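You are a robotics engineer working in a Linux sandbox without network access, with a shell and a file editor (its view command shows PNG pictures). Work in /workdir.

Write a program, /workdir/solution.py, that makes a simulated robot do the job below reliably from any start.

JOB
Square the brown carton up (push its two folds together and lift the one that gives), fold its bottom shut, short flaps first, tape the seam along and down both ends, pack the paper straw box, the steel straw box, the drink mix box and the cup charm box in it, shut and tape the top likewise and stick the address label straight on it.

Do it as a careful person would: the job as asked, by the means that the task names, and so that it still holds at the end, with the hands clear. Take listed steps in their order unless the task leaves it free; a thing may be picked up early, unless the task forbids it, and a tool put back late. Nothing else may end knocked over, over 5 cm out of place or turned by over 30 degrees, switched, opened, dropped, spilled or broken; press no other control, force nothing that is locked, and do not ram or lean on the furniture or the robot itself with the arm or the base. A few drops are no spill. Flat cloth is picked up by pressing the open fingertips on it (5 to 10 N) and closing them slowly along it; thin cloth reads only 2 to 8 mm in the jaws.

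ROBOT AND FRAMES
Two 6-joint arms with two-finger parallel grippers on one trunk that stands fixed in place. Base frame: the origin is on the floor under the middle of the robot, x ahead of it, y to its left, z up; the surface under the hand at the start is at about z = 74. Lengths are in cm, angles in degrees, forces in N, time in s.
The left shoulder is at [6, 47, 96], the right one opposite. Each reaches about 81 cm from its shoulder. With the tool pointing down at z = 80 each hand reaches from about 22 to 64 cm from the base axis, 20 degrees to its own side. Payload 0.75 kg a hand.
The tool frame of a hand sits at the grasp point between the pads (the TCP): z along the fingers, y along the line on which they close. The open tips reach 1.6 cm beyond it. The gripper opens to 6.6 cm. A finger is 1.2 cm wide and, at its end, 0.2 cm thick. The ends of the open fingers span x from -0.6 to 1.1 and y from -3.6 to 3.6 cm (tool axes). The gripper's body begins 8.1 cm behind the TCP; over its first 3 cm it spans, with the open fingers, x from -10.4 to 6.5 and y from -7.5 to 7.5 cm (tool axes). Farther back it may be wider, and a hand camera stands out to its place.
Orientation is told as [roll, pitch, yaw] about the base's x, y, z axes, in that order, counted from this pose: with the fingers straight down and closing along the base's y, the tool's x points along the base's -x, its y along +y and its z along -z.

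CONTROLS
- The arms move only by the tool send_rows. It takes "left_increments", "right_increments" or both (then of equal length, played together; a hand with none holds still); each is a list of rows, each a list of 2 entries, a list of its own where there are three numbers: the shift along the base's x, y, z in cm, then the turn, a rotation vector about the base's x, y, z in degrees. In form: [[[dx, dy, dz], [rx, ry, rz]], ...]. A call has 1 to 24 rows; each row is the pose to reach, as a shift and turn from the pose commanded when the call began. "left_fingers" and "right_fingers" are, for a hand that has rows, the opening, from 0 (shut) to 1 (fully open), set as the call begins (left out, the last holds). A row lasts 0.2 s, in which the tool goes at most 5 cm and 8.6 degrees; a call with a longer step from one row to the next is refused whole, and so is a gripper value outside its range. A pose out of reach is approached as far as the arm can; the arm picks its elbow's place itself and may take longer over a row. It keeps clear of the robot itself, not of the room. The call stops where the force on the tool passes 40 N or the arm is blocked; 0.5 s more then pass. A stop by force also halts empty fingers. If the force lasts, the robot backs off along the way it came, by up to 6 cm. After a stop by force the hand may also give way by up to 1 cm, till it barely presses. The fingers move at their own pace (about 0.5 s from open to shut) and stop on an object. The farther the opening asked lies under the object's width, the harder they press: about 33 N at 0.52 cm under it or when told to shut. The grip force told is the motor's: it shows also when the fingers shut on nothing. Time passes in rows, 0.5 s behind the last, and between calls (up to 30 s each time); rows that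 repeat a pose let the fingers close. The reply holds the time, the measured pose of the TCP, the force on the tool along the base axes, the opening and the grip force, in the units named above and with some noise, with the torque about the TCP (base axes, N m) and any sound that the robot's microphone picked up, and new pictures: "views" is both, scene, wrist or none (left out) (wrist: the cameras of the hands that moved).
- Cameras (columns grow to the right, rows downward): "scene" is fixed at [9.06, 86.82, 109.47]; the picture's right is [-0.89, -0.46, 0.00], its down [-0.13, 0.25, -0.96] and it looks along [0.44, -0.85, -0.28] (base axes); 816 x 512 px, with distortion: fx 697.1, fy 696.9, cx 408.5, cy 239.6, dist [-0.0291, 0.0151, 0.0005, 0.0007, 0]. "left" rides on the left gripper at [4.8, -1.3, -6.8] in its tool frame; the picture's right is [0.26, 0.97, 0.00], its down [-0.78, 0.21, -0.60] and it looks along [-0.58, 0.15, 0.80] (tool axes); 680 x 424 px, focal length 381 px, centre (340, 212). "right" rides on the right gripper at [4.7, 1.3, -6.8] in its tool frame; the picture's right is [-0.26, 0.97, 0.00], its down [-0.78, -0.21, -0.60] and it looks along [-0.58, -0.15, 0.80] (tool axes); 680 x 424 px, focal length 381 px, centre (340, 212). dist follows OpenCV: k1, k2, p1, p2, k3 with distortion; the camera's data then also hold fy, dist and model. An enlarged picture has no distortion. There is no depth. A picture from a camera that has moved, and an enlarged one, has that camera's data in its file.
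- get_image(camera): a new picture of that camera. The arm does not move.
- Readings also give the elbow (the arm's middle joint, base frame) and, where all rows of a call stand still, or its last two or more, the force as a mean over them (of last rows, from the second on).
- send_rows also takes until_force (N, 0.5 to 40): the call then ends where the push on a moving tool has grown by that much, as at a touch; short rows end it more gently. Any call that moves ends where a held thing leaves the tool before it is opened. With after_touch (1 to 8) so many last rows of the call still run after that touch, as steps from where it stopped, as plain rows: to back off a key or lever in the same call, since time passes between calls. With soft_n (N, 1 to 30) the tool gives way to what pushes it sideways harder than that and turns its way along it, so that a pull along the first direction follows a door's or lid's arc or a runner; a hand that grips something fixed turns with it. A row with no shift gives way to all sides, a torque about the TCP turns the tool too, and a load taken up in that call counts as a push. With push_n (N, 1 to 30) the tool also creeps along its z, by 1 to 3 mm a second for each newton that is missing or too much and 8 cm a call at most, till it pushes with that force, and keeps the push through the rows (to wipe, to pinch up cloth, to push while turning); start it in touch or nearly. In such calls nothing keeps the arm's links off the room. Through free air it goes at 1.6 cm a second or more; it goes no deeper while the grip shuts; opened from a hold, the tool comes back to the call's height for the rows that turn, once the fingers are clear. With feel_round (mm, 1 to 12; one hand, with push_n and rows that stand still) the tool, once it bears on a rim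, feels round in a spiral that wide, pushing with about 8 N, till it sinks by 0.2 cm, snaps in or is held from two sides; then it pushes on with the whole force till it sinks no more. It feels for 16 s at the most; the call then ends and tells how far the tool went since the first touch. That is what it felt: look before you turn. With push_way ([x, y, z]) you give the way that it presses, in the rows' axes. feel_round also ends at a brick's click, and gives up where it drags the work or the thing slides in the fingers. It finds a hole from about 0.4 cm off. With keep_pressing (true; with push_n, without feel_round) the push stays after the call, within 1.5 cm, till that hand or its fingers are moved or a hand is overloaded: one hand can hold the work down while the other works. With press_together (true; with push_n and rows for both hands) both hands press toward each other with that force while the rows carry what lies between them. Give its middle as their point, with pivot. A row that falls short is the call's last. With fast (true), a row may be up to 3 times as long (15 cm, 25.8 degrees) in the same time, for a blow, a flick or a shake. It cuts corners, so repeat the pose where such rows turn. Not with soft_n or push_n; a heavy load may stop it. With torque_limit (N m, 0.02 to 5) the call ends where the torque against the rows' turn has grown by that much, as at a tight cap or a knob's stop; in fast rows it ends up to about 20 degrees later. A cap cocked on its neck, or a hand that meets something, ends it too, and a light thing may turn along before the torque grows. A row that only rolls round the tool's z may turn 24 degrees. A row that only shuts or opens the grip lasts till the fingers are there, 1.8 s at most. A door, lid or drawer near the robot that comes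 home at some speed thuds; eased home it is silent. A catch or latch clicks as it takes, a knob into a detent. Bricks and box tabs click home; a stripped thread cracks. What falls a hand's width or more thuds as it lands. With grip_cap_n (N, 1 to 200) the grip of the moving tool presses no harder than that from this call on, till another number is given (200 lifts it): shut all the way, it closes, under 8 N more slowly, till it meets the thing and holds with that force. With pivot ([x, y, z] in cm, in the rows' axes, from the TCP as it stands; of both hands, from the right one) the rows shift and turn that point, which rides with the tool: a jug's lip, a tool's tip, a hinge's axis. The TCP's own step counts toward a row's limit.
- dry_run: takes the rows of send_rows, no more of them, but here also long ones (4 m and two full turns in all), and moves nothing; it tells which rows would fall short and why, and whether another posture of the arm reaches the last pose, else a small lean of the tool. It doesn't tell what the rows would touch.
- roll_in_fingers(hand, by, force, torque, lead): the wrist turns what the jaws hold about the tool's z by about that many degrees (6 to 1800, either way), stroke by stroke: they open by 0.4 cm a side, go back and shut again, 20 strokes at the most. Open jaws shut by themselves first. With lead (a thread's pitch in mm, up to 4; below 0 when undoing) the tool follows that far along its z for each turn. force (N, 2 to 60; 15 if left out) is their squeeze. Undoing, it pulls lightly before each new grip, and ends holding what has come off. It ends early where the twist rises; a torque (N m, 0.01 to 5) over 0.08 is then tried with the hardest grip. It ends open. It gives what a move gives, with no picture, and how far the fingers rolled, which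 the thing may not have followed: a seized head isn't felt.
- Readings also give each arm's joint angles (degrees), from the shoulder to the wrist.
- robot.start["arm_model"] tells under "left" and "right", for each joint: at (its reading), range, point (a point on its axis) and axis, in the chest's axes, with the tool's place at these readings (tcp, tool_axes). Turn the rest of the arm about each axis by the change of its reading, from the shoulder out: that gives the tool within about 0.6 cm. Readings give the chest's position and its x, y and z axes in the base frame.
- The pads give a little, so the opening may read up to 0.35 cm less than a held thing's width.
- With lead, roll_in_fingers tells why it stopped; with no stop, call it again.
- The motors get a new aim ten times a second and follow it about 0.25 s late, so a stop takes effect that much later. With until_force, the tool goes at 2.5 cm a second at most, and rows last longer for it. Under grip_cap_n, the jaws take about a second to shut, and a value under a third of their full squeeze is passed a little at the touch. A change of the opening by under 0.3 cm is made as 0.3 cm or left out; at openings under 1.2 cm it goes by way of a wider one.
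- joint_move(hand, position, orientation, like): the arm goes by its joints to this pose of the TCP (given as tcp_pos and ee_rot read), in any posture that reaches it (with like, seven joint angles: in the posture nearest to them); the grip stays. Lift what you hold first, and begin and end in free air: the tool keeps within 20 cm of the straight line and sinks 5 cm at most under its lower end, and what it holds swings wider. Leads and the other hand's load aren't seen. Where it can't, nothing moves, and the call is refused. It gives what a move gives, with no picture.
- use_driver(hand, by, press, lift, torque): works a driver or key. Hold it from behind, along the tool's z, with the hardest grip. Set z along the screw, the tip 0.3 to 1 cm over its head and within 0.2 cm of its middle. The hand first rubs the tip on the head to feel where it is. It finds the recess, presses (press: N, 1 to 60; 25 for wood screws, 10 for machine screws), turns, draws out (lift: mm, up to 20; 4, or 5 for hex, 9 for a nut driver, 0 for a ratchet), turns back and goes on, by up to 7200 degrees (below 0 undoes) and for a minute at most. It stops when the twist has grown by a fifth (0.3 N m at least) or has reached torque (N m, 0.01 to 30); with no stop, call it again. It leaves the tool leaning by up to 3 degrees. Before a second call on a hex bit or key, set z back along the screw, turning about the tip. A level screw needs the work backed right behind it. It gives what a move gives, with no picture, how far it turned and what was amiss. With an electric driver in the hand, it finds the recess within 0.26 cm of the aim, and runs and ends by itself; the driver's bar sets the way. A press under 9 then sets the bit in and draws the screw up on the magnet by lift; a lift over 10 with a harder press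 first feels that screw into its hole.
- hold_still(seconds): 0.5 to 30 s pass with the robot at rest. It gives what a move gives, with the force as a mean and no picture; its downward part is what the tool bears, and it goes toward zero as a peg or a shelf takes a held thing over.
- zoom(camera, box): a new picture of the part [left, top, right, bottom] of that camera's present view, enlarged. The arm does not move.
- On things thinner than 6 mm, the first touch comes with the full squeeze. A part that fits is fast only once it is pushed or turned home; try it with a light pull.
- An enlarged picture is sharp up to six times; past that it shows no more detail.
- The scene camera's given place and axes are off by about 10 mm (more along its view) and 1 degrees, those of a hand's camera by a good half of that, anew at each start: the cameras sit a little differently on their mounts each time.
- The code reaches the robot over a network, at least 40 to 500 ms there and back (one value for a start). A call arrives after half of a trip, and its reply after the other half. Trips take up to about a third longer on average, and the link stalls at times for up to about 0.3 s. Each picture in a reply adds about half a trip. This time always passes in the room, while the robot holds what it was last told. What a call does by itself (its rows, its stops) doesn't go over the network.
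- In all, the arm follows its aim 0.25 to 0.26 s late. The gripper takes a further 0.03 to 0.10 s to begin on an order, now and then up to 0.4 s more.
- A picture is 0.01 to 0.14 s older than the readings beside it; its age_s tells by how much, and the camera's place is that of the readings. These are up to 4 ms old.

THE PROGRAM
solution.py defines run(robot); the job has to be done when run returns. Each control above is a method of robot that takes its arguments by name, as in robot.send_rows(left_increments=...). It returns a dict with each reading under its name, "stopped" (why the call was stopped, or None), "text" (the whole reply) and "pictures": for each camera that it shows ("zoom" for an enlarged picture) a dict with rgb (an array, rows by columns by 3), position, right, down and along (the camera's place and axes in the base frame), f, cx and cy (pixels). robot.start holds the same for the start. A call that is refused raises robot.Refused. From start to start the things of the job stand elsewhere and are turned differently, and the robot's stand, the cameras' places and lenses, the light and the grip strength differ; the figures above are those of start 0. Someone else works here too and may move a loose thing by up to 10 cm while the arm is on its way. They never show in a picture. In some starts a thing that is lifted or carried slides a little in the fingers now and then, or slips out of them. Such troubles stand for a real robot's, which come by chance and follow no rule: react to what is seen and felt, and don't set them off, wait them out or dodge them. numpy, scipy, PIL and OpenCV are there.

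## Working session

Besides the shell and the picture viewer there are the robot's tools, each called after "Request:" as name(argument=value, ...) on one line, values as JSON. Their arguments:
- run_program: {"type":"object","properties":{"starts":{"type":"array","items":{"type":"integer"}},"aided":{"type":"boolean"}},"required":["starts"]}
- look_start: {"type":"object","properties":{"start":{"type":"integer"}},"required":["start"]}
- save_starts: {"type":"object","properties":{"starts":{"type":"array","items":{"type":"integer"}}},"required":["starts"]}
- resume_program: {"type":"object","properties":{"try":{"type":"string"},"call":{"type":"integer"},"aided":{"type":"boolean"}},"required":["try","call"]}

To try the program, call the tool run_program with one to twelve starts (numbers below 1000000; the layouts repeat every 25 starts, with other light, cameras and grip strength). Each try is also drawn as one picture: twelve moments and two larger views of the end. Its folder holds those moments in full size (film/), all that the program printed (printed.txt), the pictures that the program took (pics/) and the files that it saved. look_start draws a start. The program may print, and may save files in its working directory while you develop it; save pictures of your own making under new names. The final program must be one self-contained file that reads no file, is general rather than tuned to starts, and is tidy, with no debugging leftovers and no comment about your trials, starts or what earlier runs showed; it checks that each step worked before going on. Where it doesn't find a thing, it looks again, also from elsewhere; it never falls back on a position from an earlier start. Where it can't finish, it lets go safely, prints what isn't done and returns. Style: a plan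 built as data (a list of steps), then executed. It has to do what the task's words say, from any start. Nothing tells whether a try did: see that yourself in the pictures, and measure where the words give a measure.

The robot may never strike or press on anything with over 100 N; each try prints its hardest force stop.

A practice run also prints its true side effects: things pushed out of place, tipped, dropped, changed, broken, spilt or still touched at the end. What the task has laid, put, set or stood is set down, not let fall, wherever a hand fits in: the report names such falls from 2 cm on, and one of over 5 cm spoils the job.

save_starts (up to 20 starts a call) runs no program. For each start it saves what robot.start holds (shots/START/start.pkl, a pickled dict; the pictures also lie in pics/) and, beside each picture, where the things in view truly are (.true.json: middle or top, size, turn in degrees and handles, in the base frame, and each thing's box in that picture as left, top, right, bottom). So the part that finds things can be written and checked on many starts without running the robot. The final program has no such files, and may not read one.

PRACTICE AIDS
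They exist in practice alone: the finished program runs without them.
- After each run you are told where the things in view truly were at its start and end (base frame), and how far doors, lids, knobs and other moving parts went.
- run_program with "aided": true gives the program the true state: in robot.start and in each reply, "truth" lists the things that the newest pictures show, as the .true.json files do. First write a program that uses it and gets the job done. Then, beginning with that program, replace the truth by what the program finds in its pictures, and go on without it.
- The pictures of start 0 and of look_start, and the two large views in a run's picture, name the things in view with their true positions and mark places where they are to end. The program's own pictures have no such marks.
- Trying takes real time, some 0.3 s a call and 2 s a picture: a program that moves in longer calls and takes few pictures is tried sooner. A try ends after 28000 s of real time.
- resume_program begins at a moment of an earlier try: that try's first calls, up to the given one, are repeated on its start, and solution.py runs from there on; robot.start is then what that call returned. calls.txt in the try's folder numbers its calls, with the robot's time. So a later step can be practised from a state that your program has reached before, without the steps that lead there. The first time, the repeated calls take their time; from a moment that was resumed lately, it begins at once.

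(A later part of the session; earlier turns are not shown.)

```bash
cd /workdir; cat dev/p0_math.py dev/p1_rig.py
```

```text
import re
from functools import partial

import cv2
import numpy as np
from scipy import ndimage, optimize
from scipy.spatial.transform import Rotation

# ---------------------------------------------------------------- geometry

X, Y, Z = np.eye(3)
TABLE = 74.0
TOOL_DOWN = np.diag([-1.0, 1.0, -1.0])
HANDS = ("left", "right")


def vec(*values):
    return np.array(values, float)


def unit(v):
    return np.asarray(v, float) / np.linalg.norm(v)


def turn(axis, degrees=1.0):
    """Rotation matrix of the rotation vector axis * degrees."""
    return cv2.Rodrigues(np.radians(np.asarray(axis, float) * degrees))[0]


def turn_vector(rot):
    return Rotation.from_matrix(rot).as_rotvec(degrees=True)


def sind(degrees):
    return np.sin(np.radians(degrees))


def cosd(degrees):
    return np.cos(np.radians(degrees))


def atand(y, x):
    return np.degrees(np.arctan2(y, x))


def wrap(degrees, period=360.0):
    return (degrees + period / 2) % period - period / 2


def aim(along, camera_side):
    """Tool axes with the fingers along `along` and the hand camera toward `camera_side`."""
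    z = unit(along)
    x = unit(camera_side - z * (camera_side @ z))
    return np.column_stack([x, np.cross(z, x), z])


def lean(toward, degrees, camera_side=None):
    """Tool axes with the fingers pointing down and by some degrees toward a level direction."""
    return aim(-Z * cosd(degrees) + toward * sind(degrees), -toward if camera_side is None else camera_side)


class Pose:
    """A rigid frame; `@` chains frames or carries points into the parent frame."""

    def __init__(self, p=(0, 0, 0), r=np.eye(3)):
        self.p, self.r = np.array(p, float), np.array(r, float)

    def __matmul__(self, other):
        if isinstance(other, Pose):
            return Pose(self.p + self.r @ other.p, self.r @ other.r)
        return np.asarray(other, float) @ self.r.T + self.p

    def __add__(self, shift):
        return Pose(self.p + shift, self.r)

    def __sub__(self, shift):
        return Pose(self.p - shift, self.r)

    def inv(self):
        return Pose(-self.r.T @ self.p, self.r.T)

    def turned(self, rot, about):
        return Pose(about + rot @ (self.p - about), rot @ self.r)

    def toward(self, other, share):
        return Pose(self.p + share * (other.p - self.p), turn(turn_vector(other.r @ self.r.T), share) @ self.r)

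    def gap(self, other):
        """Distance and angle to another pose."""
        return np.linalg.norm(other.p - self.p), np.linalg.norm(turn_vector(other.r @ self.r.T))

    @property
    def yaw(self):
        return atand(self.r[1, 0], self.r[0, 0])


def level(p, yaw):
    return Pose(p, turn(Z, yaw))


# ---------------------------------------------------------------- the arms' kinematics

SHOULDER = {"left": vec(6, 47, 96), "right": vec(6, -47, 96)}
MIRROR = {"left": vec(-1, 1, 1, -1, 1, -1), "right": np.ones(6)}
UPPER_ARM, FOREARM, HAND_LENGTH = vec(5.955, 0, 30), 30.0, 19.97
WRIST_ZERO = np.array([[0.0, 0, 1], [0, 1, 0], [-1, 0, 0]])
EASY_POSTURE = vec(30, 20, 90, 0, 70, 0)
JOINT_LOW, JOINT_HIGH = vec(-175, -104, 16, -175, -105, -175), vec(175, 70, 178, 175, 126, 175)


def forward(hand, joints):
    q = joints * MIRROR[hand]
    upper = turn(Z, q[0]) @ turn(Y, q[1])
    fore = upper @ turn(Y, q[2] - 90)
    tool = fore @ turn(X, q[3]) @ turn(Y, q[4]) @ turn(X, q[5]) @ WRIST_ZERO
    return Pose(SHOULDER[hand] + upper @ UPPER_ARM + FOREARM * fore[:, 0] + HAND_LENGTH * tool[:, 2], tool)


def postures(hand, pose):
    """The two sets of joint angles, wrist bent either way, that bring the tool to a pose or nearest to it."""
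    wrist = pose.p - HAND_LENGTH * pose.r[:, 2] - SHOULDER[hand]
    upper, span = np.linalg.norm(UPPER_ARM), np.linalg.norm(wrist)
    offset = atand(UPPER_ARM[0], UPPER_ARM[2])
    bend = np.degrees(np.arccos(np.clip((span**2 - upper**2 - FOREARM**2) / (2 * upper * FOREARM), -1, 1)))
    pitch = atand(np.hypot(wrist[0], wrist[1]), wrist[2]) - atand(FOREARM * sind(bend), upper + FOREARM * cosd(bend))
    arm = [atand(wrist[1], wrist[0]), pitch - offset, bend + offset]
    m = (turn(Z, arm[0]) @ turn(Y, arm[1] + arm[2] - 90)).T @ pose.r @ WRIST_ZERO.T
    roll, nod, spin = atand(m[1, 0], -m[2, 0]), atand(np.hypot(m[1, 0], m[2, 0]), m[0, 0]), atand(m[0, 1], m[0, 2])
    return [MIRROR[hand] * vec(*arm, *wrap(w)) for w in (vec(roll, nod, spin), vec(roll + 180, -nod, spin + 180))]


def inverse(hand, pose, near):
    """The joint angles for a tool pose that are reached from `near` without flipping the wrist."""
    return near + min((wrap(q - near) for q in postures(hand, pose)), key=lambda change: np.abs(change).sum())


def joint_margin(joints):
    """Degrees left to the nearest joint's end."""
    return min((joints - JOINT_LOW).min(), (JOINT_HIGH - joints).min())


def best_posture(hand, poses, near=EASY_POSTURE):
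    """The joint angles at the first pose from which the arm follows the others best, and its least margin."""
    rated = []
    for first in postures(hand, poses[0]):
        joints, margin = first, 25.0
        for pose in poses:
            joints = inverse(hand, pose, joints)
            margin = min(margin, joint_margin(joints))
        rated.append((margin - 0.02 * np.abs(first - near).sum(), margin, first))
    _, margin, first = max(rated, key=lambda entry: entry[0])
    return first, margin


# ---------------------------------------------------------------- moving the arms

JOINT_FRICTION = vec(0.23, 0.68, 0.46, 0.18, 0.14, 0.39)  # degrees by which each joint trails its aim
JOINT_SAG = np.array([[0, 0.026, 0.024, 0, 0, 0],  # degrees per cm of lever: of the wrist,
                      [0, 0, 0.01, 0.014, 0.02, 0],  # of the hand's length
                      [0, 0, 0, 0, 0.28, 0.35]])  # and of the tool's x axis
JOINT_GIVE = vec(0.21, 0.21, 0.21, 1.0, 1.0, 1.0)  # degrees per N m
FULL_GAP = 6.6
TIP = 1.6  # the fingertips reach this far beyond the TCP
FLANK = 21  # degrees by which the fingers widen on the side away from the camera
HAND_OUTLINE = np.array([[0, 3.6, TIP], [0, -3.6, TIP], [6.5, 0, -7], [-10.5, 0, -11], [0, 7.5, -8], [0, -7.5, -8],
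                         [0, 0, -24]])


class Trouble(Exception):
    """A step has not worked."""


def sag(hand, joints):
    """The angles by which the aims have to lead for the arm to bear its own weight."""
    def heights(q):
        pose = forward(hand, q)
        return vec(pose.p[2] - HAND_LENGTH * pose.r[2, 2], HAND_LENGTH * pose.r[2, 2], pose.r[2, 0])

    levers = (np.array([heights(joints + step) for step in np.eye(6)]) - heights(joints)) / np.radians(1)
    return (JOINT_SAG * levers.T).sum(axis=0)


def give(hand, joints, point, force):
    """The angles by which the joints yield to a force on a point of the tool."""
    def place(q):
        return forward(hand, q) @ point

    levers = (np.array([place(joints + step) for step in np.eye(6)]) - place(joints)) / np.radians(1) / 100
    return JOINT_GIVE * (levers @ force)


def at_tip(point, axes):
    """The tool pose that has its fingertips at `point`."""
    return Pose(point - TIP * axes[:, 2], axes)


class Push(Pose):
    """A tool pose in which a point of the tool presses with a force."""

    def __init__(self, pose, force, point=TIP * Z):
        super().__init__(pose.p, pose.r)
        self.force, self.point = np.array(force, float), point


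def between(a, b, share):
    """The goal part way from one goal to another."""
    pushes = [goal for goal in (a, b) if isinstance(goal, Push)]
    if not pushes:
        return a.toward(b, share)
    first, last = (getattr(goal, "force", np.zeros(3)) for goal in (a, b))
    return Push(a.toward(b, share), first + share * (last - first), pushes[-1].point)


def sweep(hand, joints, hold, first, last, rows=16):
    """Tool poses that carry a held thing's middle along a straight line while the wrist joints turn evenly."""
    start, end = inverse(hand, first @ hold, joints), inverse(hand, last @ hold, EASY_POSTURE)
    poses = []
    for share in np.linspace(0, 1, rows + 1):
        q, wanted = start + share * (end - start), first.p + share * (last.p - first.p)
        q[:3] = optimize.least_squares(lambda arm: forward(hand, vec(*arm, *q[3:])) @ hold.inv().p - wanted, q[:3]).x
        poses.append(forward(hand, q))
    return poses


def read_pose(reply, hand):
    rot = Rotation.from_euler("xyz", reply[hand + "_ee_rot"], degrees=True).as_matrix()
    return Pose(reply[hand + "_tcp_pos"], rot @ TOOL_DOWN)


def camera_pose(picture):
    axes = np.column_stack([picture["right"], picture["down"], picture["along"]])
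    return Pose(picture["position"], Rotation.from_matrix(axes).as_matrix())


class Arm:
    """Where one hand truly is and is meant to be, and the command that brings the soft joints there."""

    def __init__(self, name, start):
        self.name = name
        self.error = np.zeros(6)  # true joint angles less the read ones
        self.mount = read_pose(start, name).inv() @ camera_pose(start["pictures"][name])
        self.mount_error = Pose()
        self.load = None  # the point of the tool at which a held thing weighs, and its weight
        self.outline = HAND_OUTLINE
        self.read(start)
        self.stand()
        self.sent = Pose(forward(name, self.joints + sag(name, self.joints)).p, TOOL_DOWN)

    def read(self, reply):
        name = self.name
        self.read_joints = inverse(name, read_pose(reply, name), np.delete(reply[name + "_joint angles"], 2))
        self.gap = reply[name + "_finger_gap"]

    @property
    def pose(self):
        return forward(self.name, self.read_joints + self.error)

    def stand(self):
        """Take the present pose as the goal, as the robot does after a stop."""
        self.joints, self.goal = self.read_joints + self.error, self.pose
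        self.lag, self.trim, self.lead = np.zeros(6), np.zeros(6), np.zeros(6)
        self.sent = forward(self.name, self.read_joints)

    def calibrate(self, numbers):
        self.joints = self.joints + numbers[6:] - self.error
        self.mount_error, self.error = Pose(numbers[:3], turn(numbers[3:6])), numbers[6:]
        self.goal = forward(self.name, self.joints)

    def command_for(self, goal):
        joints = inverse(self.name, goal, self.joints)
        self.lag = np.clip(self.lag + 3 * (joints - self.joints), -JOINT_FRICTION, JOINT_FRICTION)
        self.joints, self.goal = joints, goal
        self.lead = self.lag + self.trim + sag(self.name, joints)
        if self.load:
            self.lead -= give(self.name, joints, self.load[0], -Z * self.load[1])
        if isinstance(goal, Push):
            self.lead += give(self.name, joints, goal.point, goal.force)
        return forward(self.name, np.clip(joints - self.error + self.lead, JOINT_LOW + 1, JOINT_HIGH - 1))


class Rig:
    """The two arms, moved by poses."""

    def __init__(self, robot):
        self.robot = robot
        self.arms = {hand: Arm(hand, robot.start) for hand in HANDS}
        self.left, self.right = self.arms["left"], self.arms["right"]
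        self.ceiling = TABLE + 10  # the hands travel above this height
        self.heard = ""

    def note(self, reply):
        for hand, arm in self.arms.items():
            if hand + "_tcp_pos" in reply:
                arm.read(reply)
        self.heard += "".join(line for line in reply["text"].splitlines() if line.startswith("heard"))
        return reply

    def play(self, paths, gaps=None, **options):
        """Send lists of goal poses, one for each row. Returns why the call was stopped, or None."""
        commands = self.within_row_limits({h: [self.arms[h].command_for(g) for g in path] for h, path in paths.items()})
        fingers = {h + "_fingers": float(np.clip(g / FULL_GAP, 0, 1)) for h, g in (gaps or {}).items()}
        for first in range(0, max(map(len, commands.values())), 22):
            rows = {}
            for hand, poses in commands.items():
                arm, part = self.arms[hand], poses[first:first + 22]
                rows[hand + "_increments"] = [
                    [(c.p - arm.sent.p).tolist(), turn_vector(c.r @ arm.sent.r.T).tolist()] for c in part]
                arm.sent = part[-1]
            reply = self.note(self.robot.send_rows(**rows, **fingers, **options))
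            for hand in commands:
                arm = self.arms[hand]
                if reply["stopped"]:
                    arm.stand()
                elif re.search(rf"{hand} hand out of reach.*\b{len(part)}\b", reply["text"]):
                    arm.sent = forward(hand, arm.read_joints + arm.lead)
            if reply["stopped"]:
                return reply["stopped"]
        return None

    def within_row_limits(self, commands):
        """Split rows that are too long."""
        out = {h: [self.arms[h].sent] for h in commands}
        for row in zip(*commands.values()):
            last = {h: out[h][-1] for h in commands}
            parts = 1 + int(max(np.max(last[h].gap(c) / vec(4.8, 8.0)) for h, c in zip(commands, row)))
            for hand, pose in zip(commands, row):
                out[hand] += [last[hand].toward(pose, (k + 1) / parts) for k in range(parts)]
        return {h: poses[1:] for h, poses in out.items()}

    def move(self, left=None, right=None, step=4.0, spin=7.0, rest=0, gaps=None, **options):
        """Go straight to a pose, or through a list of them; `step` cm and `spin` degrees a row at most."""
        ways = {h: w if isinstance(w, list) else [w] for h, w in zip(HANDS, (left, right)) if w is not None}
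        for hand in gaps or {}:
            ways.setdefault(hand, [self.arms[hand].goal])
        paths = {h: [self.arms[h].goal] for h in ways}
        for leg in range(max(map(len, ways.values()))):
            ends = {h: (paths[h][-1], w[min(leg, len(w) - 1)]) for h, w in ways.items()}
            rows = 1 + int(max(np.max(a.gap(b) / vec(step, spin)) for a, b in ends.values()) - 1e-6)
            rise = max(np.linalg.norm(getattr(b, "force", 0) - getattr(a, "force", 0)) for a, b in ends.values())
            rows = max(rows, int(rise / 4))
            for hand, (a, b) in ends.items():
                paths[hand] += [between(a, b, (k + 1) / rows) for k in range(rows)]
        stopped = self.play({h: p[1:] + p[-1:] * rest for h, p in paths.items()}, gaps, **options)
        if stopped and "until_force" not in options:
            raise Trouble(f"a move was stopped: {stopped}")
        return stopped

    def travel(self, left=None, right=None, gaps=None):
        """Go joint by joint, above the ceiling, to a pose or to the first of a list in a posture that suits all."""
        ways = {}
        for hand, goal in zip(HANDS, (left, right)):
            if goal is not None:
                arm = self.arms[hand]
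                joints = best_posture(hand, goal if isinstance(goal, list) else [goal], arm.joints)[0]
                if joints[4] * arm.joints[4] < 150:
                    self.flip_wrist(arm, joints)
                ways[hand], arm.trim = (arm.joints, joints), np.zeros(6)
        rows = 1 + int(max(np.abs(b - a).max() for a, b in ways.values()) / 6)
        paths = {}
        for hand, (a, b) in ways.items():
            poses = [forward(hand, a + (b - a) * k / rows) for k in range(rows + 1)]
            paths[hand] = [self.lifted(self.arms[hand], pose) for pose in poses] + poses[-1:]
        self.move(**paths, spin=7.7, rest=1, gaps=gaps)

    def lifted(self, arm, pose, spare=0.0):
        return pose + Z * max(0, self.ceiling + spare - (pose @ arm.outline)[:, 2].min())

    def flip_wrist(self, arm, joints):
        """Rows cannot be trusted to lead through the straight wrist, so the arm goes by its joints."""
        self.move(**{arm.name: self.lifted(arm, arm.goal, 5)})
        goal = self.lifted(arm, forward(arm.name, joints), 5)
        arm.joints, arm.lag, arm.trim = inverse(arm.name, goal, joints), np.zeros(6), np.zeros(6)
        arm.sent = arm.command_for(goal)
        angles = Rotation.from_matrix(arm.sent.r @ TOOL_DOWN).as_euler("xyz", degrees=True)
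        reply = self.note(self.robot.joint_move(hand=arm.name, position=arm.sent.p.tolist(), orientation=angles.tolist(),
                                                like=np.insert(arm.joints, 2, 0).tolist()))
        if reply["stopped"]:
            arm.stand()
            raise Trouble(f"the {arm.name} arm was stopped on its way")

    def settle(self, *hands, within=0.15, tries=2):
        """In free air: trim the commands until the hands stand where they are meant to."""
        for _ in range(tries):
            off = [self.arms[h] for h in hands if np.any(self.arms[h].pose.gap(self.arms[h].goal) > vec(within, 0.8))]
            if not off:
                break
            for arm in off:
                miss = np.clip(arm.joints - arm.read_joints - arm.error, -2, 2)
                arm.trim, arm.lag = arm.trim + 0.8 * miss, np.clip(arm.lag + 1.5 * miss, -JOINT_FRICTION, JOINT_FRICTION)
            self.move(**{arm.name: arm.goal for arm in off}, rest=1)

    def grip(self, rows=4, **gaps):
        options = {k: gaps.pop(k) for k in list(gaps) if k not in HANDS}
        self.move(gaps=gaps, rest=rows - 1, **options)
```

```bash
cd /workdir; cat dev/p2_sight.py dev/p3_things.py
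```

```text
# ---------------------------------------------------------------- fitting block models to pictures

# Hue (degrees in the plane of log colour ratios), its tolerance, and the least strength of each colour.
COLOURS = {"card": (52, 19, 0.19), "orange": (50, 20, 0.42), "red": (3, 18, 0.35), "blue": (-120, 24, 0.28),
           "purple": (-58, 22, 0.12), "tape": (56, 20, 0.62)}
OVER_PRINT = cv2.getStructuringElement(cv2.MORPH_ELLIPSE, (31, 31))  # bridges the printing on a box
CORNERS = np.array([[a, b, c] for a in (-1, 1) for b in (-1, 1) for c in (-1, 1)], float)
EDGES = [(i, j) for i in range(8) for j in range(i) if np.abs(CORNERS[i] - CORNERS[j]).sum() == 2]


class Block:
    """A box-shaped part of a model, given by two opposite corners in a frame. Colour None only hides things."""

    def __init__(self, frame, low, high, colour):
        low, high = vec(*low), vec(*high)
        self.pose, self.half, self.colour = frame @ Pose((low + high) / 2), np.abs(high - low) / 2, colour


def cast(blocks, origin, rays):
    """For each ray: the index of the block that it meets first (or -1), how far along, and the normal there."""
    first, depth, normal = np.full(len(rays), -1), np.full(len(rays), np.inf), np.zeros((len(rays), 3))
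    for index, block in enumerate(blocks):
        start, way = (origin - block.pose.p) @ block.pose.r, rays @ block.pose.r + 1e-12
        entries, exits = np.sort([(-block.half - start) / way, (block.half - start) / way], axis=0)
        near = entries.max(axis=1)
        met = (near < exits.min(axis=1)) & (near > 0) & (near < depth)
        first[met], depth[met], normal[met] = index, near[met], block.pose.r.T[entries.argmax(axis=1)[met]]
    return first, depth, normal


def ramp(value, low, high):
    return np.clip((value - low) / (high - low), 0, 1).astype(np.float32)


def likeness(chroma, colour):
    hue, tolerance, least = COLOURS[colour]
    return (ramp(np.abs(chroma), 0.6 * least, 1.4 * least)
            * ramp(np.abs(wrap(np.angle(chroma, deg=True) - hue)), 1.3 * tolerance, 0.8 * tolerance))


def sample(image, pixels, outside=0.0):
    flat = pixels.reshape(-1, pixels.shape[-2], 2).astype(np.float32)
    return cv2.remap(image, flat, None, cv2.INTER_LINEAR, borderValue=outside).reshape(pixels.shape[:-1])


class Camera:
    """A pinhole camera."""

    def __init__(self, pose, focus, centre):
        self.pose, self.focus, self.centre = pose, focus, centre

    def project(self, points):
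        local = (points - self.pose.p) @ self.pose.r
        return self.centre + self.focus * local[..., :2] / np.maximum(local[..., 2:], 0.5)

    def rays(self, pixels):
        return np.column_stack([(pixels - self.centre) / self.focus, np.ones(len(pixels))]) @ self.pose.r.T


class View:
    """A picture of a hand's camera."""

    def __init__(self, rgb, camera, white=None):
        self.rgb, self.camera = rgb, camera
        log = np.log(cv2.GaussianBlur(self.rgb.astype(np.float32), (0, 0), 1.0) + 8)
        self.light = log.mean(axis=2)
        chroma = log[..., 0] - log[..., 1] + 1j * (log[..., 1] - log[..., 2])
        if white is None:
            grey = chroma[(np.abs(chroma) < 0.25) & (self.light > np.percentile(self.light, 40))]
            white = np.median(grey.real) + 1j * np.median(grey.imag) if grey.size else 0
        self.white, self.chroma = white, chroma - white
        shade = np.percentile(self.light, 85) - self.light
        paled = ramp(shade, 0.4, 0.9)  # card in the shade shows less colour and more grain
        card = likeness(self.chroma + paled * (1.7 * ndimage.gaussian_filter(self.chroma, 1.3) - self.chroma), "card")
        dark = (shade > 0.75) & (np.abs(self.chroma) < 0.33) & (card < 0.5)
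        self.clear = 1 - cv2.morphologyEx(dark.astype(np.float32), cv2.MORPH_OPEN, np.ones((7, 7)))
        self.shares = {"card": card}

    def share(self, colour):
        """How much each pixel looks like a colour, from 0 to 1."""
        if colour == "white" and colour not in self.shares:
            paper = cv2.morphologyEx(self.light, cv2.MORPH_CLOSE, np.ones((9, 9)))
            table = np.median(self.light[self.clear > 0])
            self.shares[colour] = ramp(paper, table + 0.05, table + 0.22) * ramp(np.abs(self.chroma), 0.3, 0.2)
        if colour not in self.shares:
            share = likeness(self.chroma, colour)
            solid = cv2.morphologyEx(share * self.clear, cv2.MORPH_OPEN, np.ones((3, 3)))
            self.shares[colour] = np.maximum(share, cv2.morphologyEx(solid, cv2.MORPH_CLOSE, OVER_PRINT))
        return self.shares[colour]

    def usable(self, colour):
        """Dark patches are taken for the robot and left out, except round the label, which lies on a dark feeder."""
        return np.ones_like(self.clear) if colour == "white" else self.clear

    def slide_score(self, blocks, about, moves):
        """How well the coloured blocks match the picture after each (dx, dy, turn about `about`)."""
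        outline = self.camera.project(np.vstack([b.pose @ (CORNERS * b.half) for b in blocks if b.colour]))
        low, high = np.maximum(outline.min(axis=0), -200) - 20, np.minimum(outline.max(axis=0), 900) + 20
        if np.any(high <= low):
            return np.zeros(len(moves))
        cell = max(3.0, np.sqrt(np.prod(high - low) / 900))
        grid = np.stack(np.meshgrid(*(np.arange(a, b, cell) for a, b in zip(low, high))), axis=-1)
        rays = self.camera.rays(grid.reshape(-1, 2))
        first, depth, _ = cast(blocks, self.camera.pose.p, rays)
        colours = np.array([b.colour or "" for b in blocks] + [""])[first].reshape(grid.shape[:2])
        score, total = np.zeros(len(moves)), 1e-6
        spin = np.exp(1j * np.radians(moves[:, 2:]))
        for colour in set(colours.ravel()) - {""}:
            away, nearest = ndimage.distance_transform_edt(colours != colour, return_indices=True)
            used = (away <= 2).ravel() & ((first < 0) | (colours != "").ravel())
            reach = depth.reshape(away.shape)[tuple(nearest)].ravel()
            points = self.camera.pose.p + rays[used] * reach[used, None]
            flat = ((points[:, 0] - about[0]) + 1j * (points[:, 1] - about[1])) * spin
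            moved = np.stack(np.broadcast_arrays(flat.real + about[0] + moves[:, :1], flat.imag + about[1] + moves[:, 1:2],
                                                 points[:, 2]), axis=-1)
            evidence = cv2.blur((2 * self.share(colour) - 1) * self.usable(colour), (int(cell), int(cell)))
            inside = away.ravel()[used] == 0
            weights = np.where(inside, 1.0, -min(1.0, 0.6 * inside.sum() / max(1, (~inside).sum())))
            score += sample(evidence, self.camera.project(moved)) @ weights
            total += used.sum()
        return score / total

    def edge_matches(self, blocks, camera, reach):
        """Points on the model's visible edges, and the places across the edge where the picture shows them."""
        owner, local, along = [], [], []
        usable = self.usable(blocks[0].colour)
        for index, block in enumerate(blocks):
            for i, j in EDGES if block.colour else ():
                a, b = CORNERS[i] * block.half, CORNERS[j] * block.half
                count = int(np.linalg.norm(b - a) / 0.8)
                owner += [index] * count
                local += [(a + (b - a) * (k + 0.5) / count) / block.half for k in range(count)]
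                along += [block.pose.r @ unit(b - a)] * count
        owner, local, along = np.array(owner), np.array(local), np.array(along)
        points = block_points(blocks, owner, local)
        pixels = camera.project(points)
        tangent = camera.project(points + 0.2 * along) - pixels
        length = np.linalg.norm(tangent, axis=1)
        across = tangent[:, ::-1] * vec(1, -1) / (length[:, None] + 1e-9)
        distance = (points - camera.pose.p) @ camera.pose.r[:, 2]
        sides = [cast(blocks, camera.pose.p, camera.rays(pixels + side * across)) for side in (-1.2, 1.2)]
        (one, near_one, face_one), (two, near_two, face_two) = sides
        names = np.array([b.colour or "hidden" for b in blocks] + [""])
        bent = ((np.abs((face_one * face_two).sum(axis=1)) < 0.8) | (names[one] != names[two])
                | (np.maximum(near_one, near_two) > distance + 2))
        seen = ((np.minimum(near_one, near_two) > distance - 0.6) & ((one == owner) | (two == owner)) & bent
                & (length > 0.3) & (distance > 4) & (names[one] != "hidden") & (names[two] != "hidden")
                & (sample(usable, pixels[None])[0] > 0.5))
        if not seen.any():
            return owner[:0], local[:0], pixels[:0], across[:0], np.zeros(0), 0
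        owner, local, pixels, across, one, two = (a[seen] for a in (owner, local, pixels, across, one, two))
        offsets = np.arange(-reach - 3, reach + 4)
        lines = pixels[:, None] + offsets[:, None] * across[:, None]

        def step(profile):
            return (profile[:, 4:-2] + profile[:, 5:-1] - profile[:, 1:-5] - profile[:, 2:-4]) / 2

        shade = np.tanh(np.abs(step(sample(self.light, lines))) / 0.3)
        sign = (names[two] == names[owner]).astype(float) - (names[one] == names[owner])
        response = shade * np.where(sign == 0, 0.6, 0.25)[:, None]
        for colour in set(names[owner]):
            mine = names[owner] == colour
            change = step(sample(self.share(colour), lines[mine]))
            response[mine] += np.where(sign[mine, None] == 0, -np.abs(change), sign[mine, None] * change)
        response *= ndimage.minimum_filter1d(sample(usable, lines), 7)[:, 3:-3]
        best = (response * np.exp(-0.5 * (offsets[3:-3] / reach) ** 2)).argmax(axis=1).clip(1, 2 * reach - 1)
        before, peak, after = (response[np.arange(len(best)), best + k] for k in (-1, 0, 1))
        found = best - reach + np.clip((after - before) / (2 * np.maximum(2 * peak - before - after, 1e-3)), -1, 1)
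        return owner, local, pixels + found[:, None] * across, across, ramp(peak, 0.08, 0.7), np.abs(sign)


def block_points(blocks, owner, local):
    places, axes = np.array([b.pose.p for b in blocks]), np.array([b.pose.r * b.half for b in blocks])
    return places[owner] + np.einsum("nij,nj->ni", axes[owner], local)


def fit_edges(views, build, guess, spread, start=None, reaches=(14, 10, 7, 5, 4, 3)):
    """Fit numbers to pictures. build(numbers) gives each view's camera pose and blocks.

    Returns the numbers, their uncertainty, and the share of the visible outline that the pictures bear out.
    """
    numbers = guess if start is None else start
    for reach in reaches:
        matches = [view.edge_matches(blocks, camera, reach) for view, (camera, blocks) in zip(views, build(numbers))]

        def misses(values):
            return np.concatenate([((camera.project(block_points(blocks, m[0], m[1])) - m[2]) * m[3]).sum(axis=1)
                                   for (camera, blocks), m in zip(build(values), matches)])

        miss, trust = misses(numbers), np.concatenate([m[4] for m in matches])
        slopes = np.column_stack([(misses(numbers + nudge) - miss) / 0.01 for nudge in np.diag(0.01 * spread)])
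        change = np.zeros(len(guess))
        for scale in reach * vec(0.6, 0.4, 0.3, 0.3):
            weight = trust / (1 + ((miss + slopes @ change) / scale) ** 2) ** 2 / 6
            stiffness = slopes.T @ (slopes * weight[:, None]) + np.eye(len(guess))
            change = -np.linalg.solve(stiffness, slopes.T @ (weight * miss) + (numbers - guess) / spread)
        numbers = numbers + change * spread
    outline = np.concatenate([m[5] * np.ones(len(m[4])) for m in matches])
    support = (outline * trust * (np.abs(miss + slopes @ change) < 2)).sum() / (outline.sum() + 4)
    return numbers, spread * np.sqrt(np.diag(np.linalg.inv(stiffness))), support


def slide(views, blocks, pose, reach, swing):
    """The pose on the table, within a reach and a turn of the given one, at which the blocks match best."""
    pitch = max(0.6, reach / 10)
    shifts = pitch * np.arange(-round(reach / pitch), round(reach / pitch) + 1)
    turns = np.linspace(-swing, swing, 2 * int(np.ceil(swing / 6)) + 1)
    moves = np.stack(np.meshgrid(shifts, shifts, turns), axis=-1).reshape(-1, 3)
    score = sum(view.slide_score(blocks, pose.p, moves) for view in views)
    return slid(pose, moves[np.argmax(score - 1e-4 * np.abs(moves).sum(axis=1))])


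def slid(pose, move):
    return pose.turned(turn(Z, move[2]), pose.p) + vec(move[0], move[1], 0)


def place(views, blocks_at, pose, reach=3.0, swing=8.0, shape=(), leeway=()):
    """Find a thing on the table. blocks_at(pose, *shape) is its model; its shape numbers are fitted too."""
    if reach > 6:
        pose = slide(views, blocks_at(pose, *shape), pose, reach, swing)
        reach, swing = 2.0, max(6.0, swing / 2)
    if reach:
        pose = slide(views, blocks_at(pose, *shape), pose, reach, swing)

    def build(numbers):
        blocks = blocks_at(slid(pose, numbers), *numbers[3:])
        return [(view.camera, blocks) for view in views]

    numbers, _, support = fit_edges(views, build, vec(0, 0, 0, *shape), vec(1.5, 1.5, 6, *leeway), reaches=(10, 7, 5, 3, 3))
    return slid(pose, numbers), numbers[3:], support


# ---------------------------------------------------------------- the carton

LENGTH, WIDTH, HEIGHT, FLAP, BOARD = 21.0, 14.0, 9.6, 7.0, 0.36
WALLS = ("front", "left", "back", "right")
LONG, SHORT = ("front", "back"), ("left", "right")
ENDS = {"bottom": -1, "top": 1}


class Carton:
    """The carton's own frame: x toward its left wall, y toward its back wall, z from its bottom to its top.

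    `opening` is the angle between the front and the end walls (0 flat, 90 square); flaps count from
    0 (in line with the wall) to 90 (shut).
    """

    def __init__(self, pose, opening=90.0, flaps=None):
        self.pose, self.opening = pose, opening
        self.flaps = dict(flaps or {(wall, end): 0.0 for wall in WALLS for end in ENDS})

    def wall(self, name):
        """A frame in the middle of the wall's board: x along the wall, y inward, z toward the top."""
        across = vec(-cosd(self.opening), sind(self.opening), 0)
        middle, along = {"front": (-WIDTH / 2 * across, X), "left": (LENGTH / 2 * X, across),
                         "back": (WIDTH / 2 * across, -X), "right": (-LENGTH / 2 * X, -across)}[name]
        inward = np.cross(Z, along)
        return self.pose @ Pose(middle - inward * BOARD / 2, np.column_stack([along, inward, Z]))

    def flap(self, wall, end, angle=None):
        """A frame in the middle of the flap's crease: x along it, y to the inner face, z to the free edge."""
        sign = ENDS[end]
        crease = Pose(Z * sign * (HEIGHT / 2 - (BOARD if wall in SHORT else 0)), np.diag([sign, 1, sign]))
        return self.wall(wall) @ crease @ Pose(r=turn(X, -(self.flaps[wall, end] if angle is None else angle)))

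    def blocks(self):
        parts = []
        for name in WALLS:
            wall, half = self.wall(name), (LENGTH if name in LONG else WIDTH) / 2
            parts.append(Block(wall, (-half, -BOARD / 2, -HEIGHT / 2), (half, BOARD / 2, HEIGHT / 2), "card"))
            half -= BOARD
            parts += [Block(self.flap(name, end), (-half, -BOARD / 2, 0), (half, BOARD / 2, FLAP), "card") for end in ENDS]
        return parts

    def moved(self, pose):
        return Carton(pose, self.opening, self.flaps)

    def opened(self, opening):
        """The same carton at another opening, its front wall where it was."""
        shift = vec(cosd(self.opening) - cosd(opening), sind(opening) - sind(self.opening), 0) * WIDTH / 2
        return Carton(self.pose @ Pose(shift), opening, self.flaps)

    def bent(self, flaps):
        return Carton(self.pose, self.opening, {**self.flaps, **flaps})

    def upright(self):
        """For a standing carton: the level frame in its middle with x away from the robot and y along the seam."""
        return level(self.pose.p, wrap(self.pose.yaw - 90, 180))

    def sides(self):
        """For a standing carton: the walls on the robot's left and right, the near one and the far one."""
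        return SHORT[::int(np.sign(self.pose.r[1, 0]))] + LONG[::int(np.sign(self.pose.r[0, 1]))]

    def footing(self):
        """For a carton that lies on its front wall: the level frame on the table under that wall's middle."""
        return level((*self.wall("front").p[:2], TABLE), self.pose.yaw - 90)


def fit_carton(views, known, reach, swing, loose=()):
    """Fit the carton's place and opening to pictures, and the angles of the flaps that are named as loose."""
    def model(pose, opening, *angles):
        return known.moved(pose).opened(opening).bent(dict(zip(loose, angles)))

    def blocks(*numbers):
        return model(*numbers).blocks()

    def agreement(angles):
        trusts = [view.edge_matches(blocks(pose, *angles), view.camera, 4)[4] for view in views]
        return (np.concatenate(trusts) - 0.3).sum() - 0.03 * np.abs(angles - expected).sum()

    expected = vec(known.opening, *(known.flaps[flap] for flap in loose))
    give_way = 6 if known.opening > 10 else 0.3
    pose, angles, support = place(views, lambda at, opening: blocks(at, opening, *expected[1:]), known.pose, reach, swing,
                                  expected[:1], [give_way])
    angles = vec(*angles, *expected[1:])
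    for flap in np.eye(len(angles), dtype=bool)[1:]:
        angles = max((np.where(flap, angle, angles) for angle in range(-45, 106, 5)), key=agreement)
    if loose:
        pose, angles, support = place(views, blocks, pose, 0, 0, angles, [give_way] + [6] * len(loose))
    return model(pose, *angles), support


def flat_carton(pose):
    """The folded carton whose middle lies at a level pose, its top flaps toward that pose's x."""
    return Carton(pose @ Pose((0, 0, 0.6), np.column_stack([Y, Z, X])), 2.0)


# ---------------------------------------------------------------- the tape gun, the goods and the label

GUN_ROLL, GUN_ROLLER, GUN_NOSE = vec(3.76, 1.09, 0), vec(14.05, -4.9, 0.2), vec(14.5, -5, -2.9)
GUN_REST, GUN_WEIGHT, ROLLER_RADIUS = 2.9, 4.9, 1.25
GOODS = {"steel straw box": (vec(16, 4, 2.4), "blue"), "paper straw box": (vec(16, 4, 3.2), "red"),
         "drink mix box": (vec(7, 4.5, 3.6), "orange"), "cup charm box": (vec(6, 4.5, 3), "purple")}
TRAY_FLOOR = TABLE + 0.4
LABEL, FEEDER_TOP = vec(11.4, 7.6, 0.02), TABLE + 7.5


def disc(frame, radius, low, high, colour):
    half = radius * vec(cosd(15), sind(15)) * 1.01
    return [Block(frame @ level((0, 0, 0), a), (*-half, low), (*half, high), colour) for a in range(0, 180, 30)]


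def gun_blocks(pose, roll="card"):
    """The gun lies on its side: x from the handle to the nose, y from the roller to the tape roll."""
    axle = pose @ Pose(GUN_ROLL)
    handle = Block(pose, (-15.05, -2.7, -1.6), (-2.1, -0.68, 1.6), "red")
    return [handle] + disc(axle, 5.42, -2.15, 2.65, roll) + disc(axle, 3.8, -2.25, 2.75, "red")


def hanging_gun_blocks(pose):
    """The gun with the tape that runs from its roll round the roller to the blade."""
    def ribbon(first, last):
        length, heading = np.linalg.norm(last - first), atand(*(last - first)[::-1])
        return Block(pose @ level((*first, 0), heading), (0, -0.05, -2.15), (length, 0.05, 2.65), "tape")

    return gun_blocks(pose, "tape") + [ribbon(vec(8.64, 3.44), vec(12.92, -5.44)), ribbon(vec(15, -4), vec(12.6, -2.1))]


def goods_blocks(name, pose):
    size, colour = GOODS[name]
    return [Block(pose, -size / 2, size / 2, colour)]


def label_blocks(pose):
    return [Block(pose, -LABEL / 2, LABEL / 2, "white")]
```

```bash
cd /workdir; cat dev/p4_eyes.py dev/p5_job.py
```

```text
# ---------------------------------------------------------------- looking

PARK = {"left": Pose((30, 46, 108), TOOL_DOWN), "right": Pose((30, -46, 108), TOOL_DOWN)}
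SIDE = {"left": 1, "right": -1}
OTHER = {"left": "right", "right": "left"}


def heading_of(direction):
    return atand(direction[1], direction[0])


def in_reach(hand, pose):
    """Whether the arm can stand there with room to spare, clear of the trunk."""
    wrist = pose @ vec(0, 0, -HAND_LENGTH)
    return np.linalg.norm(wrist - SHOULDER[hand]) < 58 and wrist[0] > 21


class Eyes:
    """Takes pictures with the hands' cameras and calibrates the arms by them."""

    def __init__(self, rig):
        self.rig, self.white = rig, {}

    def shoot(self, hand):
        arm, picture = self.rig.arms[hand], self.rig.robot.get_image(camera=hand)["pictures"][hand]
        joints = inverse(hand, camera_pose(picture) @ arm.mount.inv(), arm.read_joints)
        pose = forward(hand, joints + arm.error) @ arm.mount @ arm.mount_error
        view = View(picture["rgb"], Camera(pose, picture["f"], vec(picture["cx"], picture["cy"]) - 0.5), self.white.get(hand))
        view.hand, view.joints = hand, joints
        self.white[hand] = view.white
        return view

    def viewpoints(self, hand, target, heading, dip, distance, rolls=range(0, 360, 20)):
        """Tool poses, with their joint angles, from which the camera sees the target between the open fingers."""
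        along = vec(cosd(heading) * cosd(dip), sind(heading) * cosd(dip), -sind(dip))
        for roll in rolls:
            axes = aim(along, vec(-sind(heading), cosd(heading), 0)) @ turn(Z, roll) @ turn(X, -6)
            pose = Pose(target - distance * along, axes) @ self.rig.arms[hand].mount.inv()
            if in_reach(hand, pose):
                for joints in postures(hand, pose):
                    if joint_margin(joints) > 12 and abs(joints[4]) > 25:
                        yield pose, joints

    def look(self, hand, target, heading, dip, distance, **limits):
        """A picture from the given side and steepness, or from the nearest to them that the arm can reach."""
        arm = self.rig.arms[hand]
        easy = heading_of(target - SHOULDER[hand])
        for share in np.linspace(0, 1, 6):
            towards = heading + share * wrap(easy - heading)
            choice = [(np.abs(joints - arm.joints).max() + 200 * (joints[4] < 0), pose) for pose, joints
                      in self.viewpoints(hand, target, towards, dip + share * (50 - dip), distance, **limits)
                      if (pose @ HAND_OUTLINE)[:, 2].min() > TABLE + 9]
            if choice:
                self.rig.travel(**{hand: min(choice, key=lambda entry: entry[0])[1]}, gaps={hand: FULL_GAP})
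                return self.shoot(hand)
        raise Trouble(f"the {hand} hand cannot get to look there")

    def spread_viewpoints(self, hand, target, count):
        """Viewpoints whose wrist angles differ as much as possible."""
        pool = [(pose, joints) for heading in range(-150, 180, 30) for dip, distance in ((42, 44), (58, 38), (78, 41))
                for pose, joints in self.viewpoints(hand, target, heading, dip, distance)
                if joints[4] > 0 and np.abs(joints[3:]).max() < 125 and pose.p[0] < 58 and pose.p[2] > TABLE + 21
                and (pose @ HAND_OUTLINE)[:, 2].min() > TABLE + 17]
        angles = np.array([joints * vec(1.5, 1.5, 1.5, 1, 1.5, 0.7) for _, joints in pool])
        picked = [np.argmax(angles[:, 5])]
        while len(picked) < count:
            picked.append(np.argmax(np.linalg.norm(angles[:, None] - angles[picked], axis=2).min(axis=1)))
        return [pool[k][0] for k in sorted(picked, key=lambda k: angles[k, 5])]

    def calibrate(self, pose):
        """Find each arm's joint and camera errors from many views of the flat carton that lies near a pose."""
        views = []
        for hand in HANDS:
            for viewpoint in self.spread_viewpoints(hand, pose.p, 7):
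                self.rig.travel(**{hand: viewpoint})
                views.append(self.shoot(hand))
            self.rig.travel(**{hand: PARK[hand]})

        def cameras(numbers):
            errors = dict(zip(HANDS, numbers[:24].reshape(2, 12)))
            for view in views:
                error = errors[view.hand]
                eye = forward(view.hand, view.joints + error[6:]) @ self.rig.arms[view.hand].mount
                yield Camera(eye @ Pose(error[:3], turn(error[3:6])), view.camera.focus, view.camera.centre)

        def build(numbers):
            blocks = flat_carton(slid(pose, numbers[24:])).blocks()
            return [(camera, blocks) for camera in cameras(numbers)]

        marks = vec((8, 12, 1), (-8, 12, 1), (8, -12, 1), (-8, -12, 1))
        seen = [view.camera.project(slide([view], flat_carton(pose).blocks(), pose, 6, 8) @ marks) for view in views]
        spread = vec(*[0.4, 0.4, 0.8, 0.35, 0.35, 0.35, 1, 1, 1, 2.5, 2.5, 2.5] * 2, 4, 4, 6)

        def misses(numbers):
            points = slid(pose, numbers[24:]) @ marks
            pixels = [camera.project(points) - wanted for camera, wanted in zip(cameras(numbers), seen)]
            return np.concatenate([np.ravel(pixels) / 8, numbers / spread])

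        rough = optimize.least_squares(misses, np.zeros(27), loss="soft_l1", x_scale=spread, max_nfev=12).x
        numbers, doubt, support = fit_edges(views, build, np.zeros(27), spread, rough, (20, 14, 10, 7, 5, 3, 3))
        dbg('cal', numbers=numbers, doubt=doubt, support=support, views=views, built=build(numbers))  # DEV
        if support < 0.75:
            raise Trouble("the pictures of the flat carton do not agree")
        for hand, error in zip(HANDS, numbers[:24].reshape(2, 12)):
            self.rig.arms[hand].calibrate(error)
        return slid(pose, numbers[24:])


# ---------------------------------------------------------------- keeping track of the things

class Bench:
    """What is known of the things on the table, and how it is found out."""

    def __init__(self, robot):
        self.rig = Rig(robot)
        self.eyes = Eyes(self.rig)
        self.carton = self.gun = self.gun_home = self.hold = self.label = None
        self.goods = {}

    def search(self, what, hand, blocks_at, pose, sights, reach, swing, least=0.6):
        """Look for a thing from one (heading, dip, distance) after another until it is found."""
        for sight in sights:
            view = self.eyes.look(hand, pose.p, *sight)
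            found, _, support = place([view], blocks_at, pose, reach, swing)
            dbg(what, pose=found, support=support, views=[view], built=[(view.camera, blocks_at(found))])  # DEV
            if support > least:
                return found
        raise Trouble(f"the {what} was not found")

    def calibrate(self):
        self.rig.travel(**PARK, gaps=dict(left=FULL_GAP, right=FULL_GAP))
        sights = [(-50, 62, 50), (-70, 55, 52), (-30, 55, 52)]
        rough = self.search("flat carton", "left", lambda pose: flat_carton(pose).blocks(), level((46, -7, TABLE), 0),
                            sights, 20, 36, least=0.25)
        self.carton = flat_carton(self.eyes.calibrate(rough))

    def survey(self):
        middle = self.carton.pose.p
        self.label = self.find_label(level((middle[0] + 9, middle[1] - 24, FEEDER_TOP), 0))
        self.gun = self.find_gun(level((self.label.p[0] - 9, self.label.p[1] - 17, TABLE + GUN_REST), 0))
        self.rig.travel(right=PARK["right"])
        for name, (size, _) in GOODS.items():
            self.goods[name] = level((middle[0], middle[1] + 40, TRAY_FLOOR + size[2] / 2), 0)
        self.find_goods(list(GOODS))
        self.rig.travel(left=PARK["left"])

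    def find_label(self, near):
        sights = [(20, 70, 36), (0, 55, 34), (50, 60, 38)]
        return self.search("label", "right", label_blocks, near, sights, 14, 30)

    def find_gun(self, near):
        sights = [(0, 78, 38), (-30, 60, 38), (30, 60, 42)]
        return self.search("tape gun", "right", gun_blocks, near, sights, 14, 36)

    def find_goods(self, names):
        """Find boxes near where they were last seen; a box that glare or a finger hides gets another look."""
        missing = list(names)
        for sight in [(0, 72, 36), (-45, 58, 36), (45, 58, 36), (0, 50, 40)]:
            view = self.eyes.look("left", np.mean([self.goods[name].p for name in missing], axis=0), *sight)
            for name in list(missing):
                pose, _, support = place([view], partial(goods_blocks, name), self.goods[name], 18, 36)
                dbg(name, pose=pose, support=support, views=[view], built=[(view.camera, goods_blocks(name, pose))])  # DEV
                if support > 0.55:
                    self.goods[name] = pose
                    missing.remove(name)
            if not missing:
                return
        raise Trouble(f"the {missing[0]} was not found")

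    def hover(self, hand, blocks_at, pose, standoff, find):
        """Bring the open hand to its standoff at a thing, which may be moved meanwhile, and return the thing's pose."""
        for _ in range(3):
            self.rig.travel(**{hand: standoff(pose)}, gaps={hand: FULL_GAP})
            view = self.eyes.shoot(hand)
            found, _, support = place([view], blocks_at, pose, 11, 6)
            dbg('hover', pose=found, support=support, views=[view], built=[(view.camera, blocks_at(found))])  # DEV
            if support > 0.35 and np.all(pose.gap(found) < vec(1.5, 6)):
                return found
            before, pose = pose, find(pose)
            if np.all(before.gap(pose) < vec(0.7, 4)):
                self.rig.travel(**{hand: standoff(pose)})
                return pose
        raise Trouble("a thing does not stay where it is")

    def set_carton(self, carton):
        self.carton = carton
        self.rig.ceiling = max(FEEDER_TOP, *((b.pose @ (CORNERS * b.half))[:, 2].max() for b in carton.blocks())) + 2.5

    def find_carton(self, loose=(), hands=HANDS):
        """Look at the carton from both sides, and from elsewhere while the pictures leave doubt."""
        guesses = [(self.carton, 3, 8), (self.carton, 12, 30)]
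        if abs(self.carton.pose.r[2, 2]) < 0.5:
            guesses += [(self.carton.opened(opening), 8, 18) for opening in (2, 25, 40, 55, 70, 85)]
        best, views = (None, 0), []
        for heading, dip in [(55, 52), (30, 62), (80, 45)]:
            for hand in hands:
                views.append(self.eyes.look(hand, self.carton.pose.p, -SIDE[hand] * heading, dip, 48))
            for guess in guesses:
                best = max(best, fit_carton(views, *guess, loose), key=lambda fit: fit[1])
                sure = best[1] > (0.55 if np.all(self.carton.pose.gap(best[0].pose) < vec(2, 6)) else 0.65)
                if sure:
                    break
            dbg('carton', carton=best[0], support=best[1], views=views, built=[(v.camera, best[0].blocks()) for v in views])  # DEV
            if sure:
                break
        if best[1] < 0.5:
            raise Trouble("the carton was not found")
        self.set_carton(best[0])

    def carton_is_there(self):
        """A glance from where the hands stand. If the carton has been moved, it is looked for anew."""
        views = [self.eyes.shoot(hand) for hand in HANDS if self.rig.arms[hand].gap > FULL_GAP - 0.5]
        carton, support = fit_carton(views, self.carton, 11, 0)
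        dbg('glance', carton=carton, support=support, views=views, built=[(v.camera, carton.blocks()) for v in views])  # DEV
        if support > 0.25 and np.all(self.carton.pose.gap(carton.pose) < vec(1.2, 4)):
            return True
        self.find_carton()
        return False

    def approach(self, standoffs, gaps):
        """Bring the hands to the poses that standoffs() gives for the carton, which may be moved meanwhile."""
        for attempt in range(3):
            before, goals = self.carton.pose, standoffs()
            self.rig.travel(**goals, gaps={hand: FULL_GAP for hand in goals})
            if self.carton_is_there():
                break
            if np.all(before.gap(self.carton.pose) < vec(1, 4)):
                self.rig.travel(**standoffs())
                break
        else:
            raise Trouble("the carton does not stay where it is")
        self.rig.grip(rows=2, **gaps)
```

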